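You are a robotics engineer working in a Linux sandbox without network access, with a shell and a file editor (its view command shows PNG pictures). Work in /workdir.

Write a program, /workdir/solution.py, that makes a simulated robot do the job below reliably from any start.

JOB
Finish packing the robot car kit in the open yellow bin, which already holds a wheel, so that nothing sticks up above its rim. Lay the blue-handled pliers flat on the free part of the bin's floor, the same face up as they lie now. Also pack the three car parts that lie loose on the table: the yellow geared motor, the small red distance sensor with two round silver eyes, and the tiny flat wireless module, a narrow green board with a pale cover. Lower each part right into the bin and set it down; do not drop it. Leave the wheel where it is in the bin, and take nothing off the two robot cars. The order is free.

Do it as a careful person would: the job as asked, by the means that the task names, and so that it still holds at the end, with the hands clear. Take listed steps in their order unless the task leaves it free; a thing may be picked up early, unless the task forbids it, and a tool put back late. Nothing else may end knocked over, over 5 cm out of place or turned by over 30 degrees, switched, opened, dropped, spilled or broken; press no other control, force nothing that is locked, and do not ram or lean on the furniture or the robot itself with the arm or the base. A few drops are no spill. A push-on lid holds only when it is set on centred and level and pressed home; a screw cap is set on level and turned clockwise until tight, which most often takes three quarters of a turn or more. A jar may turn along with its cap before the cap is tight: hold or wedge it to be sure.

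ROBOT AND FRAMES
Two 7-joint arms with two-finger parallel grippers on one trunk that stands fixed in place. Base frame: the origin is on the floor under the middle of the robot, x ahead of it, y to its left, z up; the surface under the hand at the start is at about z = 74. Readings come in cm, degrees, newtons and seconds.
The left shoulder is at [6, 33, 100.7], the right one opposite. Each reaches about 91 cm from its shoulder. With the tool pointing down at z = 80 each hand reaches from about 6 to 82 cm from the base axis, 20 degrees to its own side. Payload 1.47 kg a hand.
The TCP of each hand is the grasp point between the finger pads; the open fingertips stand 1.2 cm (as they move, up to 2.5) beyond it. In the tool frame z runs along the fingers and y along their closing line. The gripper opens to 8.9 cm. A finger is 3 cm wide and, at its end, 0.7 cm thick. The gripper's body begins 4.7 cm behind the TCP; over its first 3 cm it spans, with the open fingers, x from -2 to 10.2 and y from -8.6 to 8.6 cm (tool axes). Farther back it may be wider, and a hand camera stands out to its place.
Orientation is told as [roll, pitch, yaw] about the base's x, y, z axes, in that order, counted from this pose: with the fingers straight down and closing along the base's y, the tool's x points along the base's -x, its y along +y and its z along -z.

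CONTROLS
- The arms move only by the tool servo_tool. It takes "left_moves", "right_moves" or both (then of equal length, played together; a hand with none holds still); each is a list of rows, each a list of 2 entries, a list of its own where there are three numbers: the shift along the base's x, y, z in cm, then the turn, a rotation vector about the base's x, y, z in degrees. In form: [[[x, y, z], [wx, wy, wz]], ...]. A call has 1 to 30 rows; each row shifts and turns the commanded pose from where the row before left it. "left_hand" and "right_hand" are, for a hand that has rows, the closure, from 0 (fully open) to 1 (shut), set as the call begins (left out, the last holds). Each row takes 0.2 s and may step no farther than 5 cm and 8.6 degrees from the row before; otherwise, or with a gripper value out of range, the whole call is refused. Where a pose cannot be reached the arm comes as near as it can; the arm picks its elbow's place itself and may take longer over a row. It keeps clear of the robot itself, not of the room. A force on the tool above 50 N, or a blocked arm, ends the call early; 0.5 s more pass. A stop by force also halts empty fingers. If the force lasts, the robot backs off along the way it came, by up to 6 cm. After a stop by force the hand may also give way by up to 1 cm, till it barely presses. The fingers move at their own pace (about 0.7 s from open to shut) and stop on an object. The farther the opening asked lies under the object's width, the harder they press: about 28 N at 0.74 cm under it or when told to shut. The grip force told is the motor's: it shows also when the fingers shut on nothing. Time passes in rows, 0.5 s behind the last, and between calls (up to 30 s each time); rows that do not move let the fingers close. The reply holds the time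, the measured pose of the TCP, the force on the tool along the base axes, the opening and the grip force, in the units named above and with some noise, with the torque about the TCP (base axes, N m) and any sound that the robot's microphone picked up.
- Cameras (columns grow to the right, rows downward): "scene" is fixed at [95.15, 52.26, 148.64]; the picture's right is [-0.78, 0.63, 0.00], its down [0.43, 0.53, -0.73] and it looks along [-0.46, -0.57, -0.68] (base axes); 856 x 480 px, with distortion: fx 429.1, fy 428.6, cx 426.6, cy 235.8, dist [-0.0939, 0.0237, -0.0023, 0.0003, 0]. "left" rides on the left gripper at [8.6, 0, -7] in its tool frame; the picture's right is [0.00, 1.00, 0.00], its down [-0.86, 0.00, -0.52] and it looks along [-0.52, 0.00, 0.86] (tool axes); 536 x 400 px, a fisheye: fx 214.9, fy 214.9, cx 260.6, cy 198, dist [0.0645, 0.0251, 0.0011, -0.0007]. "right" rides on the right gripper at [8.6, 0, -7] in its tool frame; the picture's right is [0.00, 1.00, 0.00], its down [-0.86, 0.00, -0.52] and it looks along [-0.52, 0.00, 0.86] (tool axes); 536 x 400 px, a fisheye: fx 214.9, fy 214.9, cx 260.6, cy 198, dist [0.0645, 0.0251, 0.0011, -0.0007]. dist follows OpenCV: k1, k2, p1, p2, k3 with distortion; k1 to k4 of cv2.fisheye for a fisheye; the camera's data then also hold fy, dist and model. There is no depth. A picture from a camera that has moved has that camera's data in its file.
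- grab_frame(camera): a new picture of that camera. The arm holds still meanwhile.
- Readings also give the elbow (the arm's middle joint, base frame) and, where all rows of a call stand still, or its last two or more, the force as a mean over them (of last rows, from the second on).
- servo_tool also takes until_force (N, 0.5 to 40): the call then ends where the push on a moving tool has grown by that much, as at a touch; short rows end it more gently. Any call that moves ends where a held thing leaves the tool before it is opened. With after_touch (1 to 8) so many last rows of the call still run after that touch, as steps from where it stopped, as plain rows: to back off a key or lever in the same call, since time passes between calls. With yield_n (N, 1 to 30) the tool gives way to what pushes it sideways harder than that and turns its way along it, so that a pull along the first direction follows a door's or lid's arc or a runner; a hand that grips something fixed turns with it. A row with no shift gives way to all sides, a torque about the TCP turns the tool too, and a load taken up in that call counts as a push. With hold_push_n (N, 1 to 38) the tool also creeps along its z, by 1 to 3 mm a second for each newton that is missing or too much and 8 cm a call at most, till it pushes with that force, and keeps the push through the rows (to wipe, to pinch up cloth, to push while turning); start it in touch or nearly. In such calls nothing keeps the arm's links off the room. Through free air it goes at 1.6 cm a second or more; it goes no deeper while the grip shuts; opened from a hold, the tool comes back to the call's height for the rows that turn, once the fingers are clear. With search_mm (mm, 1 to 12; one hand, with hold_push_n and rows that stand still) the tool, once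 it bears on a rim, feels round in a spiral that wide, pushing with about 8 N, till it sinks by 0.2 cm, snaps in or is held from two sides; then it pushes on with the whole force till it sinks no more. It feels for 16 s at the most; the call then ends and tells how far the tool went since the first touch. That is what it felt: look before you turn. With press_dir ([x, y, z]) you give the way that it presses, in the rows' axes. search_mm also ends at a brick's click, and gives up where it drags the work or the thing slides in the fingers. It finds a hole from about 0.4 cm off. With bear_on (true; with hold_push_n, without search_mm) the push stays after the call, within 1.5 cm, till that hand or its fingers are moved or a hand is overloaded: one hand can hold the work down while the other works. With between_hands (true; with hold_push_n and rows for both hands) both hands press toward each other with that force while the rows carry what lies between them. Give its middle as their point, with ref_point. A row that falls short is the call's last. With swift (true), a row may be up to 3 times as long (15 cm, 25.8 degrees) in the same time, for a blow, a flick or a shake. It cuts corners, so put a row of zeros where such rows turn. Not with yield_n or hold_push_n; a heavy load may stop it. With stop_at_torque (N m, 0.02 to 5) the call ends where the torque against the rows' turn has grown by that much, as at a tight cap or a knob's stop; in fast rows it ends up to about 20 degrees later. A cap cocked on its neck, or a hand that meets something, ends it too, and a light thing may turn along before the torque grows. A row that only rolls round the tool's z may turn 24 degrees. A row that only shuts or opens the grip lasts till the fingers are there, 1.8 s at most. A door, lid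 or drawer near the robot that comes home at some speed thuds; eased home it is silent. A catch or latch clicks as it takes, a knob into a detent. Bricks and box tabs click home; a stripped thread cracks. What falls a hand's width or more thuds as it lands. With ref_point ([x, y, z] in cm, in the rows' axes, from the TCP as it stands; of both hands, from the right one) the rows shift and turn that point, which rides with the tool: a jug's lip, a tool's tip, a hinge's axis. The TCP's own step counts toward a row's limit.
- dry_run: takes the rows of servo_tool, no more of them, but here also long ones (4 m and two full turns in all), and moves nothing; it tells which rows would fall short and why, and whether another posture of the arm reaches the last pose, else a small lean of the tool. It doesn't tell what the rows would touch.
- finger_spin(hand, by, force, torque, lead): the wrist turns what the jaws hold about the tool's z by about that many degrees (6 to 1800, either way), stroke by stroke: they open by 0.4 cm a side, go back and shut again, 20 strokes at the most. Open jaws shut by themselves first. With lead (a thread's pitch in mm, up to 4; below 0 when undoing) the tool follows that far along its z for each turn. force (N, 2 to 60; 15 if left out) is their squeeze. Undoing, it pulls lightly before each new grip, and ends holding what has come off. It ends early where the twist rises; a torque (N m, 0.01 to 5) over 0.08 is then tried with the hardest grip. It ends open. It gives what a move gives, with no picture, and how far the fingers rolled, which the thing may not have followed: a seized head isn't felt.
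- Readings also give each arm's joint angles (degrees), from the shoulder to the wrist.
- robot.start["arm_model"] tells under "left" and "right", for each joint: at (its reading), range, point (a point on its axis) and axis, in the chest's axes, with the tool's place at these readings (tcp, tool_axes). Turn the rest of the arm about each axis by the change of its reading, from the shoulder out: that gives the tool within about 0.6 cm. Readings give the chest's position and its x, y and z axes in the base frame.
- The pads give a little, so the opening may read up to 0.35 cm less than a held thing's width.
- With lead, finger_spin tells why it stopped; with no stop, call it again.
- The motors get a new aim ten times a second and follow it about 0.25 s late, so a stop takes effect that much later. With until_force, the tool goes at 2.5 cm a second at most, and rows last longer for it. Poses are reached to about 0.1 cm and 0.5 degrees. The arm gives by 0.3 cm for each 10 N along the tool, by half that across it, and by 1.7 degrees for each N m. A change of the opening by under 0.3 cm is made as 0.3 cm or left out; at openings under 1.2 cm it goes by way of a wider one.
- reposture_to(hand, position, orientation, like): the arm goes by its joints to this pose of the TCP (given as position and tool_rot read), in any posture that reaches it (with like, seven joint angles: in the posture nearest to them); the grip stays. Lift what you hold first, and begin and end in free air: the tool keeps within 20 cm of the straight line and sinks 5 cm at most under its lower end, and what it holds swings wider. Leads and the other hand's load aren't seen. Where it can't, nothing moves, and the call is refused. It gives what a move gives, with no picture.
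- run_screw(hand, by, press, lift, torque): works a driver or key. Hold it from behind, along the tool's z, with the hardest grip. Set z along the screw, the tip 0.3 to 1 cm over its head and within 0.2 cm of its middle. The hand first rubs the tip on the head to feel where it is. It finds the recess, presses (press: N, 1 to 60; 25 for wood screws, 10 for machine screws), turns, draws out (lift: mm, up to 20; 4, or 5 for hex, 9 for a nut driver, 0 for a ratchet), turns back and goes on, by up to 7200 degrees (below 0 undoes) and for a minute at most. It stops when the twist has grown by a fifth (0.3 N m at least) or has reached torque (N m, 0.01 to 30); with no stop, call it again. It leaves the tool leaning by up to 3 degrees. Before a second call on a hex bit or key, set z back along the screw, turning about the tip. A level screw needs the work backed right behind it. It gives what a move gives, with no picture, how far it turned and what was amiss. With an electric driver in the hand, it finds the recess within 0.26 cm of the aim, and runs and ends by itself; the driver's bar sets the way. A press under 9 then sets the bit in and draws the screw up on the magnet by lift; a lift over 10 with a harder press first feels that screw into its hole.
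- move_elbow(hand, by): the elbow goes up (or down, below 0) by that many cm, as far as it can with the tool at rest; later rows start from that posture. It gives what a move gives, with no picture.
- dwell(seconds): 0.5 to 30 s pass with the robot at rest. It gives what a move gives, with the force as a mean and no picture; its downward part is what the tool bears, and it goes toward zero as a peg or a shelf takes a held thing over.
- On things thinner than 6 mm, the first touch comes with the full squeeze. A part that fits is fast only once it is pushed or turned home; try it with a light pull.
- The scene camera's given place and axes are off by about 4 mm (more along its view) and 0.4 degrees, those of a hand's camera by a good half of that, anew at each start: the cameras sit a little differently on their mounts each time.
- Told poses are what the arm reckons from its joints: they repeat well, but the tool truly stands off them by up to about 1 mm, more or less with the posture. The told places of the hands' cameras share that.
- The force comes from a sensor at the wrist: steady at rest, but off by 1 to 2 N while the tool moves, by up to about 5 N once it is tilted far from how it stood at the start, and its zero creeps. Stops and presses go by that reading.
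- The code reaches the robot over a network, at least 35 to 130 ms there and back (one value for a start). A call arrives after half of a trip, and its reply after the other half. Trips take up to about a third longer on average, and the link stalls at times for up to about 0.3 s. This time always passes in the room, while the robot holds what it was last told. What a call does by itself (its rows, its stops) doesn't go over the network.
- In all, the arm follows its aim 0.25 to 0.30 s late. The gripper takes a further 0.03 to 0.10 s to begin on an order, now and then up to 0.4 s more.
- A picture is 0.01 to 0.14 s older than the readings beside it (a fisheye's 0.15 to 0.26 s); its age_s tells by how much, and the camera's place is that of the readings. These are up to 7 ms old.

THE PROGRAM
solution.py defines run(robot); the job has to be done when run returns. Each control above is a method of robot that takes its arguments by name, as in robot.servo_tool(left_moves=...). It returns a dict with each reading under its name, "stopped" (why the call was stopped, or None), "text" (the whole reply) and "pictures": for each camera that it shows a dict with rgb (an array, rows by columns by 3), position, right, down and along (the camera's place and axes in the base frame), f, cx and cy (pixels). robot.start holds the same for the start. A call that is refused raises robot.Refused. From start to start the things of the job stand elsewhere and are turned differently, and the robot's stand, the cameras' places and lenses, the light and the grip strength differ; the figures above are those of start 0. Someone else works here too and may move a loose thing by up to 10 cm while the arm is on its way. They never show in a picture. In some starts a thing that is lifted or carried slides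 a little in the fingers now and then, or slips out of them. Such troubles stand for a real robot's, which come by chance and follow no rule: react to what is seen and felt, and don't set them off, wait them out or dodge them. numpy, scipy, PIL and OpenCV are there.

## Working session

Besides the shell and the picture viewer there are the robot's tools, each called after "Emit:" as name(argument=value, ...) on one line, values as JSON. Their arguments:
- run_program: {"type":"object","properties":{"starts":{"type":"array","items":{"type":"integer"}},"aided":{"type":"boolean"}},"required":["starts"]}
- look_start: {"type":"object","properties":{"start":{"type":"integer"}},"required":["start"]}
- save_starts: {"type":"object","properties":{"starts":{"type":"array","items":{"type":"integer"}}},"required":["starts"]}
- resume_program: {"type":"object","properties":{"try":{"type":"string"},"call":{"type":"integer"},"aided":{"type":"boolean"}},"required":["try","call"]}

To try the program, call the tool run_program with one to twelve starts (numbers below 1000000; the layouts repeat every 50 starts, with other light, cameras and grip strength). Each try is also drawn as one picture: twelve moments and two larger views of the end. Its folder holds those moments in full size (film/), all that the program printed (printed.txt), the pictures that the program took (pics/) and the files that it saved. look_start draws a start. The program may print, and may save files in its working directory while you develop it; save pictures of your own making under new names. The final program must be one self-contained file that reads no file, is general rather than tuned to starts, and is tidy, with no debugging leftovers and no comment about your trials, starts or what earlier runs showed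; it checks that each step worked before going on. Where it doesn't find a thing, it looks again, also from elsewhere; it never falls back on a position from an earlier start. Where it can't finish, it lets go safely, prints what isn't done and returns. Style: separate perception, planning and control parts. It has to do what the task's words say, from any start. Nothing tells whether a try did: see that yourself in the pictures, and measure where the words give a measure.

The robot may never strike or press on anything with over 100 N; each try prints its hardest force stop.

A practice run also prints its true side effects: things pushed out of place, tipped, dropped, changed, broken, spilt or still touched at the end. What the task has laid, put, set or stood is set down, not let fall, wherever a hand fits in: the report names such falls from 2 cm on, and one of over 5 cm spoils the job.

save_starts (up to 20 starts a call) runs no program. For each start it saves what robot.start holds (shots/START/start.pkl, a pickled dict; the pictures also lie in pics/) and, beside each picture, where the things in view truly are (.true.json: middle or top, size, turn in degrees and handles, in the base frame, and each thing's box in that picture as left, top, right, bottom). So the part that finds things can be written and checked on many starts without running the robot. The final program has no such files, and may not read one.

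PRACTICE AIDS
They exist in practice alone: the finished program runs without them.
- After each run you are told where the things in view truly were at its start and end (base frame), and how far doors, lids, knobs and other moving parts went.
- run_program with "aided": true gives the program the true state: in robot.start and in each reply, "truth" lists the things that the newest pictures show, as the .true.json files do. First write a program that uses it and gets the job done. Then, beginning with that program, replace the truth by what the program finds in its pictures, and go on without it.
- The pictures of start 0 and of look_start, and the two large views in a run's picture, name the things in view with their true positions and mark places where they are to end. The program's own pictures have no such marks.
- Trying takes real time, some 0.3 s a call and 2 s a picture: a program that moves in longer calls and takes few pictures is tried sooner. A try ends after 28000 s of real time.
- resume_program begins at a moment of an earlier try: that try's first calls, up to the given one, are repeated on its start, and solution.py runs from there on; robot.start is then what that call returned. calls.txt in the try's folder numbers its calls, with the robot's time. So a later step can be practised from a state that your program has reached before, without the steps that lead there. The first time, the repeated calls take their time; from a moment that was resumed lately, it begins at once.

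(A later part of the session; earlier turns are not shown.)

```bash
cd /workdir && ls && cat try.sh build.sh && wc -l src/* && cat dev/l.sh
```

```text
bak
build.sh
dev
pics
runs
shots
solution.py
src
start0
truth.py
try.sh
#!/bin/bash
cd /workdir; ./build.sh; cat dev/sol.py dev/hooks.py > solution.py; python3 -c "import solution"
#!/bin/bash
cd /workdir; export LC_ALL=C; cat src/[a-z]*_*.py > ${1:-dev/sol.py}
    17 src/a_head.py
   192 src/b_geometry.py
   129 src/bb_things.py
   147 src/c_view.py
   218 src/d_match.py
    94 src/e_bin.py
   173 src/f_space.py
   611 src/g_plan.py
   647 src/h_control.py
  2228 total
#!/bin/bash
/workdir/dev/lg.sh $1 | grep -v "^  \(gear\|dist\) . w[0-9.]* s[-0-9]* t[-0-9]* l[-0-9]* st[0-9.]*$" | cut -c1-330
```

```bash
cd /workdir && cat src/g_plan.py
```

```text
# ======================================================================================================
# Planning
# ======================================================================================================

SAFE_Z = TABLE_Z + 26.0
STAND_OFF = 7.0
TIP_GAP = 0.1
LAST_DESCENT = 0.6
RELEASE_PLAY = 0.6
ARM_RADIUS = 6.0
REGRASP_COST = 2.0
LEVELS = (FLOOR_HEIGHT, 1.1, 2.2, 3.1)
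CRADLE_ROLL = 22.0
NARROW_OPENING = 1.5
LEAST_ROOM = 0.25
EASY_REACH = 58.0


def lowest(pose, points):
    return pose.apply(points)[:, 2].min()


def at_height(pose, points, height):
    """The pose raised or lowered so that the lowest of the points is at that height."""
    return pose.shifted(UP * (height - lowest(pose, points)))


def blend(start, end, spacing, extra_yaw=0.0):
    """Poses from start (left out) to end along a straight line, with the tool's angles changing evenly."""
    first = tool_angles(start.axes)
    change = wrap(tool_angles(end.axes) - first) + [extra_yaw, 0, 0]
    count = int(np.ceil(max(np.linalg.norm(end.position - start.position) / spacing, np.abs(change).sum() / 8.0, 1)))
    return [Pose(start.position + share * (end.position - start.position), tool_axes(*(first + share * change)))
            for share in np.arange(1, count + 1) / count]


def through(poses, spacing=3.0):
    return [pose for start, end in zip(poses, poses[1:]) if not alike(start, end, 0.05, 0.3) for pose in blend(start, end, spacing)]


def clearance(obstacles, poses, points):
    return float(obstacles(np.array([pose.apply(points) for pose in poses])).min())


def reaches(kinematics, obstacles, pose):
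    """Whether the arm gets to the pose with its forearm clear of everything."""
    joints = kinematics.solve(pose)
    if joints is None:
        return False
    links = polyline(kinematics.forward(joints)[1][3:], 4.0)
    return links[:, 2].min() > TABLE_Z + ARM_RADIUS + 1 and obstacles(links).min() > ARM_RADIUS


def way_up(kinematics, obstacles, pose, points, height):
    """A pose at that height which a straight, clear line from the given pose leads to, or None."""
    top = at_height(pose, points, max(height, lowest(pose, points)))
    home = bearing(kinematics.shoulder - pose.position)
    back = -pose.axes[:, 2] * (top.position[2] - pose.position[2]) / max(-pose.axes[2, 2], 0.3) * [1, 1, 0]
    shifts = [0 * back, 0.5 * back, back] + [pull * heading(home + side) for pull in (2.5, 5, 10, 16, 24) for side in (0, 40, -40)]
    rooms = {}
    for share, enough in ((1.0, 1.5), (0.6, 0.7)):
        needed = np.clip(share * clearance(obstacles, [pose], points) - 0.3, 0.05, enough)
        for number, end in enumerate(map(top.shifted, shifts)):
            if number not in rooms:
                rooms[number] = clearance(obstacles, blend(pose, end, 1.5), points)
            if rooms[number] > needed:
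                if reaches(kinematics, obstacles, end):
                    return end
                rooms[number] = -np.inf
    return None


def viewpoint(kinematics, mount, place, tilts, height=SAFE_Z):
    """A pose with the hand that high and its camera over the place, or as near to it as the arm reaches."""
    outward = bearing(place - kinematics.shoulder)
    for pull, tilt in itertools.product((0, 3, 6, 9, 12, -4, -8), tilts):
        axes = tool_axes(outward + 180, tilt)
        pose = at_height(Pose(place - pull * heading(outward) - axes @ mount.position, axes), hand_points(FULL_OPENING), height)
        if kinematics.solve(pose.shifted(heading(outward))) is not None and kinematics.solve(pose) is not None:
            return pose
    return None


def low_viewpoint(kinematics, mount, obstacles, place):
    """A slanting pose as low over the place as there is room for, with a pose high above that leads to it; or None."""
    points = hand_points(NARROW_OPENING)
    for height in (4.0, 7.0, 11.0, 16.0):
        pose = viewpoint(kinematics, mount, place, (45,), TABLE_Z + height)
        if pose is not None and clearance(obstacles, [pose], points) > 2.0 and reaches(kinematics, obstacles, pose):
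            entry = way_up(kinematics, obstacles, pose, points, SAFE_Z)
            if entry is not None:
                return entry, pose
    return None


@dataclass
class Load:
    """A thing in the fingers: its pose in the tool frame, and its own axis that pointed up as it lay."""
    kind: Kind
    site: Site
    held: Pose
    width: float
    up: np.ndarray

    @property
    def points(self):
        return np.vstack([hand_points(round(self.width, 1)), self.held.apply(self.kind.points(0.9))])

    def sighting(self, tool):
        return Sighting(self.kind, tool @ self.held, 0.0)

    def free_side_rise(self, tool):
        return np.degrees(np.arcsin((tool.axes @ self.held.axes @ self.site.free_side)[2]))

    def cradled(self, tool, rise=CRADLE_ROLL):
        """The tool rolled so that gravity draws the pliers shut."""
        if self.site.free_side is None:
            return tool
        length = np.cross(tool.axes @ self.held.axes @ self.site.free_side, UP)
        roll = length / np.linalg.norm(length) * (rise - self.free_side_rise(tool))
        return Pose(tool.position, Rotation.from_rotvec(roll, degrees=True).as_matrix() @ tool.axes)


@dataclass
class Grasp:
    """A way to pinch a thing: at which site, from which side and how the tool is turned there."""
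    kind: Kind
    site: Site
    flip: int
    skew: float
    tilt: float
    lean: float
    play: float

    @property
    def opening(self):
        skew, height = np.radians(abs(self.skew)), np.ptp(self.kind.points(20.0)[:, 2]) + 0.2
        pad_length = min(3.0, 2 * height / max(abs(np.sin(np.radians(2 * self.tilt))), 0.01))
        return min(self.site.width / np.cos(skew) + pad_length * np.tan(skew) + 2 * self.play, FULL_OPENING)

    def tool_pose(self, thing):
        """Fingertips just above the surface, with the low part of the pads about the site."""
        corners = thing.apply(self.kind.points(20.0))
        axes = tool_axes(bearing(thing.axes @ self.site.across) + 90 * self.flip + self.skew, self.tilt, self.lean)
        tip = tip_reach(self.site.width)
        pad = lattice(steps(-1.5, 1.5, 0.25), [0], steps(tip - 3, tip, 0.1)) @ axes.T
        middle = pad[pad[:, 2] - pad[:, 2].min() < np.ptp(corners[:, 2]) - 0.2].mean(0)
        tips = lattice([-1.5, 1.5], np.array([-1, 1]) * (self.opening / 2 + 0.7), [tip])
        return at_height(Pose(thing.apply(self.site.point) - middle, axes), tips, corners[:, 2].min() + TIP_GAP)

    def load(self, thing):
        """How the thing sits in the fingers once the pads have squared it up."""
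        local = self.tool_pose(thing).inverse() @ thing
        point, across = local.apply(self.site.point), local.axes @ self.site.across
        if self.kind is not PLIERS:
            axes = Rotation.align_vectors([[0, np.sign(across[1]), 0]], [across])[0].as_matrix() @ local.axes
            local = Pose(point - axes @ self.site.point, axes)
        up = np.eye(3)[np.argmax(np.abs(thing.axes[2]))]
        return Load(self.kind, self.site, local.shifted([0, -point[1], 0]), self.site.width, up * np.sign(thing.axes[2] @ up))

    def approach(self, thing):
        """The tool's poses along its fingers, from the stand-off down to where its last, vertical descent begins."""
        low = self.tool_pose(thing).shifted(UP * LAST_DESCENT)
        return [low.shifted(-low.axes[:, 2] * back) for back in steps(STAND_OFF, 0.0, 1.2)]

    def same_way(self, other):
        return self.site is other.site and self.flip == other.flip and abs(self.tilt - other.tilt) < 15

    def awkwardness(self):
        return (self.site.cost + (self.tilt / 25) ** 2 * 0.5 + abs(self.skew) / 20 + abs(self.lean) / 30
                + 0.6 * (1.0 - self.play) * (self.kind is not PLIERS))


def grasp_choices(kind, thing):
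    """All ways to pinch a thing. Pads that meet it much aslant would squeeze it out."""
    for site in kind.sites:
        slant = np.degrees(np.arcsin(np.clip((thing.axes @ site.across)[2], -1, 1)))
        lengthwise = site.width > 3
        skews = (0,) if kind is PLIERS else (0, -10, 10, -18, 18) if lengthwise else (0, -15, 15, -30, 30, -42, 42)
        tilts = (0, -10, 10, -20, 20, -30, 30, 40, 48, 55, 61)
        leans = (0,) if kind is MODULE or lengthwise else (0, -10, 10, -20, 20)
        plays = (0.55,) if kind is PLIERS else (1.0, 0.5)
        for flip, skew, tilt, lean, play in itertools.product((1, -1), skews, tilts, leans, plays):
            if abs(slant + flip * lean) < 28 and not (skew and lean):
                yield Grasp(kind, site, flip, skew, tilt, lean, play)


def grasp_room(grasp, thing, obstacles):
    """The least clearance of the hand on its way down to the grasp."""
    pose = grasp.tool_pose(thing)
    if lowest(pose, BODY_POINTS) < TABLE_Z + 0.8:
        return -1.0
    return clearance(obstacles, grasp.approach(thing) + [pose], hand_points(round(grasp.opening, 1)))


def crowding(room):
    return 2.4 * max(0.0, 1.2 - room) ** 2 + 0.25 * max(0.0, 3.0 - room)


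class FloorPlan:
    """Finds where in the bin, and with the hand turned how, a held thing can be set down from above."""
    CELL = 0.25
    LOW = np.array([-24.0, -28.0, 0.0])
    HIGH = np.array([24.0, 28.0, 14.0])

    def __init__(self, scene, kind, slack=0.0):
        self.kind, self.slack = kind, slack
        axes = [steps(low, high, self.CELL) for low, high in zip(self.LOW, self.HIGH)]
        places = lattice(axes[0], axes[1], [0]).reshape(len(axes[0]), -1, 3)
        fixed, packed = scene.prisms(places, kind)
        values = np.minimum(prism_distances(fixed, axes[2]), 1.6 * prism_distances(packed, axes[2]))
        self.values, self.strides = values.ravel(), np.array(values.strides) // values.itemsize
        self.mirror = np.array([1.0 if scene.wheel[0] >= 0 else -1.0, 1.0])
        self.last = all(other is kind or other in scene.packed for other in KINDS)
        self.shuffle = np.random.default_rng(0).permutation
        self.hand_spots = {}
        self.spots = lattice(steps(-6, 6, 0.25), steps(-10, 9, 0.25), [0])

    def cells(self, points):
        return np.round((points - self.LOW) / self.CELL).astype(int)

    def narrow(self, points, spots, room):
        """Those of the spots where points about the TCP stay clear, and by how much."""
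        cells = self.shuffle(self.cells(points[points[:, 2] < self.HIGH[2]]) @ self.strides)
        shifts = np.round(spots / self.CELL).astype(int) @ self.strides
        for group in np.split(cells, [12, 48, 160]):
            if len(group) and len(spots):
                room = np.minimum(room, self.values[shifts[:, None] + group].min(1))
                clear = room > 0.3 - 0.2 * self.slack
                spots, shifts, room = spots[clear], shifts[clear], room[clear]
        return spots, room

    def room_for_hand(self, opening, tilt, lean, level):
        """For each yaw that fits at all: its rotation, the spots and the clearance at each."""
        key = (opening, tilt, lean, level)
        if key not in self.hand_spots:
            hand = hand_points(opening)
            points = at_height(Pose(np.zeros(3), tool_axes(0, tilt, lean)), hand, level).apply(hand)
            fits = [(rotation, *self.narrow(points @ rotation.T, self.spots, np.inf))
                    for rotation in map(turn, range(0, 360, 10))]
            self.hand_spots[key] = [fit for fit in fits if len(fit[1])]
        return self.hand_spots[key]

    def hindrance(self, points, spots):
        """For each spot, how much a thing with these points about it is in the way of those still to come."""
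        if self.last:
            return 0.0
        points, spots = points[:, :2] * self.mirror, spots[:, :2] * self.mirror
        middle = (points.min(0) + points.max(0)) / 2
        if self.kind is PLIERS:
            return 0.7 * np.maximum(0, spots[:, 0] + points[points[:, 1] < middle[1], 0].max() - self.kind.slot[0])
        return np.abs(spots + middle - self.kind.slot) @ [0.3, 0.5]

    def options(self, load, level):
        """Tool poses at touch-down in the bin's frame with their costs, cheapest first."""
        thing, corners = load.held.apply(self.kind.points(0.9)), load.held.apply(self.kind.points(20.0))
        opening = round(min(load.width + RELEASE_PLAY, FULL_OPENING), 1)
        points, up = np.vstack([thing, hand_points(opening)]), load.held.axes @ load.up
        underside = corners - np.outer(corners @ up - (corners @ up).min(), up)
        found = []
        for tilt, lean in itertools.product(range(-20, 41, 5), range(-25, 26, 5)):
            pose = at_height(Pose(np.zeros(3), tool_axes(0, tilt, lean)), points, level)
            fall = pose.apply(underside)[:, 2].max() - level
            if fall > 1.5 + 0.3 * self.slack or (pose.axes @ up)[2] < np.cos(np.radians(22 + 4 * self.slack)):
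                continue
            if load.site.free_side and load.free_side_rise(pose) < 8.0 - 2.0 * self.slack:
                continue
            for rotation, spots, room in self.room_for_hand(opening, tilt, lean, level):
                turned = Pose(np.zeros(3), rotation) @ pose
                spots, room = self.narrow(turned.apply(thing), spots, room)
                if len(spots):
                    costs = (5.0 * np.maximum(0, 0.85 - room) ** 2 + 0.25 * np.maximum(0, 1.5 - room) + 0.4 * fall ** 2
                             + self.hindrance(turned.apply(corners), spots))
                    found.append((float(costs.min()), turned.shifted(spots[np.argmin(costs)])))
        return sorted(found, key=lambda item: item[0])


def over_bin(pose, points):
    return at_height(pose, points, TABLE_Z + RIM_HEIGHT + 2.5)


def first_reachable(kinematics, obstacles, bin_pose, options, points):
    for cost, pose in options[:40]:
        if all(reaches(kinematics, obstacles, step) for step in (bin_pose @ pose, over_bin(bin_pose @ pose, points))):
            return cost, pose
    return np.inf, None


@dataclass
class Plan:
    """Which hand takes a thing and how; without a target in the bin it first brings it out into the open."""
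    hand: str
    grasp: Grasp
    entry: Pose
    target: Pose
    level: float
    cost: float
    strain: float


def clear_grasps(grasps, thing, obstacles, shunned):
    """Those of the grasps that leave the hand room, with their costs, cheapest first."""
    queue = [(grasp.awkwardness() + 1.5 * sum(map(grasp.same_way, shunned)), number, False, grasp)
             for number, grasp in enumerate(grasps)]
    heapq.heapify(queue)
    while queue:
        cost, number, checked, grasp = heapq.heappop(queue)
        if checked:
            yield cost, grasp
        elif (room := grasp_room(grasp, thing, obstacles)) > LEAST_ROOM:
            heapq.heappush(queue, (cost + crowding(room), number, True, grasp))


def way_in(kinematics, obstacles, grasp, thing):
    """The pose high above from which an arm comes down to a grasp, or None if it cannot get there and lift the thing."""
    tool, stand_off, load = grasp.tool_pose(thing), grasp.approach(thing)[0], grasp.load(thing)
< truncated lines 318-338 >
...able grasp, counting what it leaves for setting the thing down."""
    kind, thing = sighting.kind, sighting.pose
    obstacles, floor = scene.obstacle_field(kind), FloorPlan(scene, kind)
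    level, plain_cost = plain_set_down(floor, thing)
    best, options = None, {}
    for cost, grasp in clear_grasps(grasp_choices(kind, thing), thing, obstacles, shunned):
        if best is not None and (cost + plain_cost - 0.9 >= best.cost or len(options) >= 60):
            break
        key = (id(grasp.site), grasp.flip, grasp.tilt, grasp.lean)
        if key in options:
            continue
        load = grasp.load(thing)
        for hand, kinematics in arms.items():
            entry = way_in(kinematics, obstacles, grasp, thing)
            if entry is None:
                continue
            if key not in options:
                options[key] = floor.options(load, level)
            place_cost, target = first_reachable(kinematics, obstacles, scene.bin_pose, options[key], load.points)
            if place_cost > plain_cost + REGRASP_COST:
                place_cost, target = plain_cost + REGRASP_COST, None
            stretch = np.linalg.norm((thing.position - kinematics.shoulder)[:2])
            total = cost + place_cost + 0.005 * stretch + 0.05 * (hand != last_hand)
            if best is None or total < best.cost:
                best = Plan(hand, grasp, entry, target, level, total, cost)
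    return best


def plan_set_down(scene, kinematics, load, tool, level, shunned):
    """The best tool pose at touch-down in the bin's frame, rather one that turns the tool little, or None."""
    axes = (scene.bin_pose.inverse() @ tool).axes
    options = [(cost + angle_between(pose.axes, axes) / 200 + sum(alike(pose, other, 2.0, 40.0) for other in shunned), pose)
               for cost, pose in FloorPlan(scene, load.kind, 1.0).options(load, level)]
    options.sort(key=lambda item: item[0])
    return first_reachable(kinematics, scene.obstacle_field(), scene.bin_pose, options, load.points)[1]


def lift_off(obstacles, load, tool):
    """Where to lift a load first: straight up or, where there is more room that way, back along the fingers."""
    ends = [tool.shifted(5.0 * (1 - share) * UP - share * STAND_OFF * tool.axes[:, 2]) for share in (0.0, 0.5, 1.0)]
    return min(ends, key=lambda end: sum(np.maximum(0, 1.5 - obstacles(pose.apply(load.points))).sum() for pose in blend(tool, end, 1.0)))


def crossings(shoulder, load, start, end):
    """Ways between two poses at one height: direct, or turning the upright tool at the end, at the start or within easy reach."""
    def upright(place, pose):
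        tool = load.cradled(Pose(place, tool_axes(tool_angles(pose.axes)[0])))
        return at_height(tool, load.points, lowest(start, load.points))

    hub = shoulder + EASY_REACH * heading(bearing((start.position + end.position) / 2 - shoulder))
    legs = [(load.cradled(start), load.cradled(end)), (start, load.cradled(end))]
    legs += [(upright(place, start), upright(place, end)) for place in (end.position, start.position, hub)]
    for first, last in legs:
        short = wrap(tool_angles(last.axes)[0] - tool_angles(first.axes)[0])
        for extra_yaw in (0.0, -360.0 * np.sign(short)):
            yield through([start, first]) + blend(first, last, 3.0, extra_yaw) + through([last, end])


def plan_carry(scene, kinematics, load, tool, joints, goal):
    """Closely spaced poses on the lowest clear way to the goal, or None."""
    obstacles, points = scene.obstacle_field(), load.points
    least = max(lowest(goal, points), min(lowest(tool, points), SAFE_Z))
    for height in steps(least, max(least, SAFE_Z), 3.0):
        start, end = (way_up(kinematics, obstacles, pose, points, height) for pose in (tool, goal))
        if start is None or end is None:
            continue
        for crossing in crossings(kinematics.shoulder, load, start, end):
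            poses = through([tool, start]) + crossing + through([end, goal])
            if clearance(obstacles, crossing, points) > 1.5 and kinematics.tracks(joints, poses):
                return poses
    return None


def headroom(obstacles):
    """For each place on the table, how far it lies outside (or inside) the obstacles; a hand needs more room higher up."""
    room = np.minimum(obstacles.values[:, :, 12:].min(2) / 1.6, obstacles.values.min(2))
    room = room - ndimage.distance_transform_edt(room <= 0, obstacles.cell)
    return Field(obstacles.origin, obstacles.cell, room[..., None])


def open_place(scene, kinematics, load, tool, next_grasp=None):
    """A pose near the tool's, and turned like it, that sets the held thing down in the open with room for the next grasp."""
    obstacles, clutter, points = scene.obstacle_field(), scene.clutter, load.points
    tool = load.cradled(tool, 10.0)
    thing = (tool @ load.held).position
    margin = ndimage.distance_transform_edt(clutter.table) * clutter.CELL
    room = np.minimum(headroom(obstacles).values[..., 0], margin)[::3, ::3].ravel()
    places = lattice(clutter.axes[0][::3], clutter.axes[1][::3], [thing[2]])
    stretch = np.linalg.norm((places - kinematics.shoulder)[:, :2], axis=1)
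    costs = (np.maximum(0, 6.5 - room) ** 2 + 0.1 * np.linalg.norm(places - thing, axis=1)
             + 0.5 * np.maximum(0, stretch - 66) + 0.5 * np.maximum(0, 40 - stretch))
    for index in np.argsort(costs)[:300]:
        pose = at_height(tool.shifted(places[index] - thing), points, TABLE_Z)
        if (room[index] > 3 and clearance(obstacles, [pose], points) > 1.5 and reaches(kinematics, obstacles, pose)
                and (next_grasp is None or grasp_room(next_grasp, pose @ load.held, obstacles) > 2.0)):
            return pose
    return None


@dataclass
class Stroke:
    """A move of the pliers' jaws that rakes a thing out from under the clutter's edge.

    The jaws go in along their length on a course, from `run_up` before the thing, and at the end draw back by `run_out`.
    Each kind of stroke gives the thing's `track` and the pliers' two `legs`: going in, where they may push something, and leaving.
    """
    thing: Sighting
    course: float
    length: int
    run_up: float = field(default=0.0, init=False)
    run_out: float = field(default=0.0, init=False)

    def pliers_poses(self):
        return sum(self.legs(0.0), [])

    def tool_legs(self, load):
        return [[pose @ load.held.inverse() for pose in leg] for leg in self.legs(self.ROLL * load.site.free_side[1])]

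    def same_way(self, other):
        return type(self) is type(other) and abs(self.course - other.course) < 20 and alike(self.thing.pose, other.thing.pose, 2.5, 181.0)


@dataclass
class Sweep(Stroke):
    """The jaws go in beside the thing and push it across, swinging like a wiper. They meet it at `contact` ahead of the pliers' middle."""
    side: int
    contact: float
    swing: float

    GAP = 1.55
    PITCH = 8.0
    ROLL = 8.0
    CLEAR_BEHIND = -3.0

    def frames(self):
        """Level frames on the table under the jaws while they go across, a centimetre apart."""
        pose, across = self.thing.pose, self.side * heading(self.course + 90)
        beside = (pose.apply(self.thing.kind.points(20.0)) @ across).max() - pose.position @ across + self.GAP
        frames = [flat_pose(*(pose.position + beside * across)[:2], self.course)]
        for course in self.course - self.side * self.swing * np.linspace(0, 1, self.length + 1)[1:]:
            frames.append(Pose(frames[-1].position + heading(course - 90 * self.side), turn(course)))
        return frames

    def track(self):
        return [frame @ self.frames[0].inverse() @ self.thing.pose for frame in self.frames]

    def legs(self, roll):
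        first, last = self.frames[0], self.frames[-1]
        aside = last.shifted(self.side * last.axes[:, 1])
        going = [first.shifted(-back * first.axes[:, 0]) for back in steps(self.run_up, 0, 1.0)[:-1]] + self.frames
        leaving = [aside.shifted(-back * last.axes[:, 0]) for back in steps(0, self.run_out, 1.5)]
        axes = turn(0, self.PITCH, roll)
        offset = at_height(Pose(-self.contact * axes[:, 0], axes), PLIERS.points(20.0), 0.0)
        return [[frame @ offset for frame in frames] for frames in (going, leaving)]

    def awkwardness(self):
        return 2.0 * (self.contact - 5.2) + 0.01 * self.swing


@dataclass
class Pull(Stroke):
    """The jaws go in over a flat thing and dip behind it; their sloping underside then draws it back by its far edge."""
    pitch: float

    NOD = 6.0
    NOD_POINT = np.array([-4.5, 0.0, 0.0])
    ROLL = 14.0
    CLEAR_BEHIND = -5.0

    def track(self):
        return [self.thing.pose.shifted(-back * heading(self.course)) for back in range(self.length + 1)]

    def legs(self, roll):
        def drawn_back(pose, distances):
            return [pose.shifted(-distance * along) for distance in distances]

        thing, along = self.thing.pose, heading(self.course)
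        offsets = self.thing.kind.points(0.3) @ thing.axes.T @ turn(self.course)
        behind = offsets[np.abs(offsets[:, 1]) < 0.6, 0].max() + 0.4 + 0.3 / np.tan(np.radians(self.pitch))
        corners, axes = PLIERS.points(20.0), turn(self.course, self.pitch, roll)
        dipped = at_height(Pose(thing.position + behind * along - corners[:, 0].max() * axes[:, 0], axes), corners, TABLE_Z)
        axes = turn(self.course, self.pitch - self.NOD, roll)
        raised = Pose(dipped.apply(self.NOD_POINT) - axes @ self.NOD_POINT, axes)
        return [drawn_back(dipped, [self.run_up]) + drawn_back(raised, steps(self.run_up, 0, 1.0)),
                drawn_back(dipped, range(self.length + 1)) + drawn_back(raised, self.length + steps(0, self.run_out, 1.5))]

    def awkwardness(self):
        return 0.1 * (18 - self.pitch)


def stroke_choices(sighting):
    flat = sighting.pose.apply(sighting.kind.points(20.0))[:, 2].max() < TABLE_Z + 0.8
    for course, length, side, contact, swing in itertools.product(range(-90, 91, 10), (6, 9, 12, 15), (1, -1), (5.2, 6.2), (0, 20, 40, 60)):
        if swing <= 5 * length:
            yield Sweep(sighting, course, length, side, contact, swing)
    for course, length, pitch in itertools.product(range(-90, 91, 5), (9, 12, 15, 18), (13, 18) if flat else ()):
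        yield Pull(sighting, course, length, pitch)


def way_out(obstacles, pliers):
    """How far the pliers have to draw back along their length until their front half is free to rise, or None."""
    points, along = PLIERS.points(1.0), heading(bearing(pliers.axes[:, 0]))
    raised = np.vstack([pliers.apply(points[points[:, 0] > -3]) + UP * height for height in steps(0, 6, 1.5)])
    return next((back for back in range(6, 20) if obstacles(raised - back * along).min() > 1.5), None)


def intrusion(obstacles, room, poses, points):
    """About how much room that may be taken (in cubic cm) the points go through.

    It counts the more, the deeper it lies in the clutter, and the higher: close to the table it is mostly mere shade.
    """
    swept = np.vstack([pose.apply(points) for pose in poses])
    cells = 0.5 * np.unique(np.round(swept[obstacles(swept) < LEAST_ROOM] / 0.5), axis=0)
    if not len(cells):
        return 0.0
    weights = 0.5 + (np.minimum(room(cells), 0) / 4) ** 4 + 3.0 * np.clip(cells[:, 2] - TABLE_Z - 1.5, 0, 1)
    return weights.sum() / 8


def rated_strokes(scene, sighting, tried):
    """Strokes with their costs, cheapest first: they keep out of the clutter and leave the thing in the open."""
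    obstacles = scene.obstacle_field(sighting.kind, PLIERS)
    room, points = headroom(obstacles), PLIERS.points()
    rated = []
    for stroke in stroke_choices(sighting):
        rooms = room(np.array([pose.position for pose in stroke.track]))
        if rooms[-1] < max(rooms[0], 0) + 1.0:
            continue
        pliers = stroke.pliers_poses()
        stroke.run_up, stroke.run_out = way_out(obstacles, pliers[0]), way_out(obstacles, pliers[-1])
        if stroke.run_up is None or stroke.run_out is None:
            continue
        pliers = stroke.pliers_poses()
        if clearance(obstacles, pliers[::2], points[points[:, 0] < stroke.CLEAR_BEHIND]) > LEAST_ROOM:
            cost = (0.1 * intrusion(obstacles, room, pliers, points)
                    + 0.2 * intrusion(obstacles, room, stroke.track, sighting.kind.points())
                    + 1.5 * (rooms[0] - rooms.min()) + 0.2 * max(0.0, 6.0 - rooms[-1]) ** 2
                    + stroke.awkwardness() + 0.1 * stroke.length + 0.15 * stroke.track[-1].position[0]
                    + 8.0 * sum(map(stroke.same_way, tried)))
            rated.append((cost, stroke))
    return sorted(rated, key=lambda item: item[0])


def rake_picks(scene, arms, shunned):
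    """Picks of the pliers far back on a handle. Those without an entry have no room where the pliers lie now."""
    pliers, obstacles = scene.loose[PLIERS].pose, scene.obstacle_field(PLIERS)
    grasps = [grasp for grasp in grasp_choices(PLIERS, pliers) if grasp.site.point[0] < -3 and not grasp.lean and grasp.tilt < 50]
    costs = {id(grasp): cost for cost, grasp in clear_grasps(grasps, pliers, obstacles, shunned)}
    for grasp, (hand, kinematics) in itertools.product(grasps, arms.items()):
        entry = way_in(kinematics, obstacles, grasp, pliers) if id(grasp) in costs else None
        cost = costs[id(grasp)] if entry else grasp.awkwardness() + 2 * REGRASP_COST
        yield Plan(hand, grasp, entry, None, FLOOR_HEIGHT, cost, cost)


def plan_rake(scene, sighting, arms, shunned, tried):
    """A pick of the pliers and a stroke to make with them, or two Nones. As a last resort the hand may graze the clutter's fringe."""
    obstacles = scene.obstacle_field(sighting.kind, PLIERS)
    picks = [(pick, pick.grasp.load(scene.loose[PLIERS].pose)) for pick in rake_picks(scene, arms, shunned)]
    best, least, depths = (None, None), np.inf, headroom(obstacles)
    for (stroke_cost, stroke), (pick, load) in itertools.product(rated_strokes(scene, sighting, tried), picks):
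        if stroke_cost + pick.cost >= least:
            continue
        kinematics, tools, hand = arms[pick.hand], sum(stroke.tool_legs(load), []), hand_points(round(load.width, 1))
        room = clearance(obstacles, tools, hand)
        graze = intrusion(obstacles, depths, tools, hand) if room < LEAST_ROOM else 0.0
        cost = stroke_cost + pick.cost + 2 * crowding(room) + 15 * (room < 0.7) + 0.2 * graze
        if (graze < 35 and cost < least and all(reaches(kinematics, obstacles, tool) for tool in tools[::4])
                and kinematics.tracks(kinematics.solve(tools[0]), tools)
                and all(way_up(kinematics, obstacles, tool.shifted(UP * 2), load.points, SAFE_Z) for tool in (tools[0], tools[-1]))):
            best, least = (pick, stroke), cost
    return best
```

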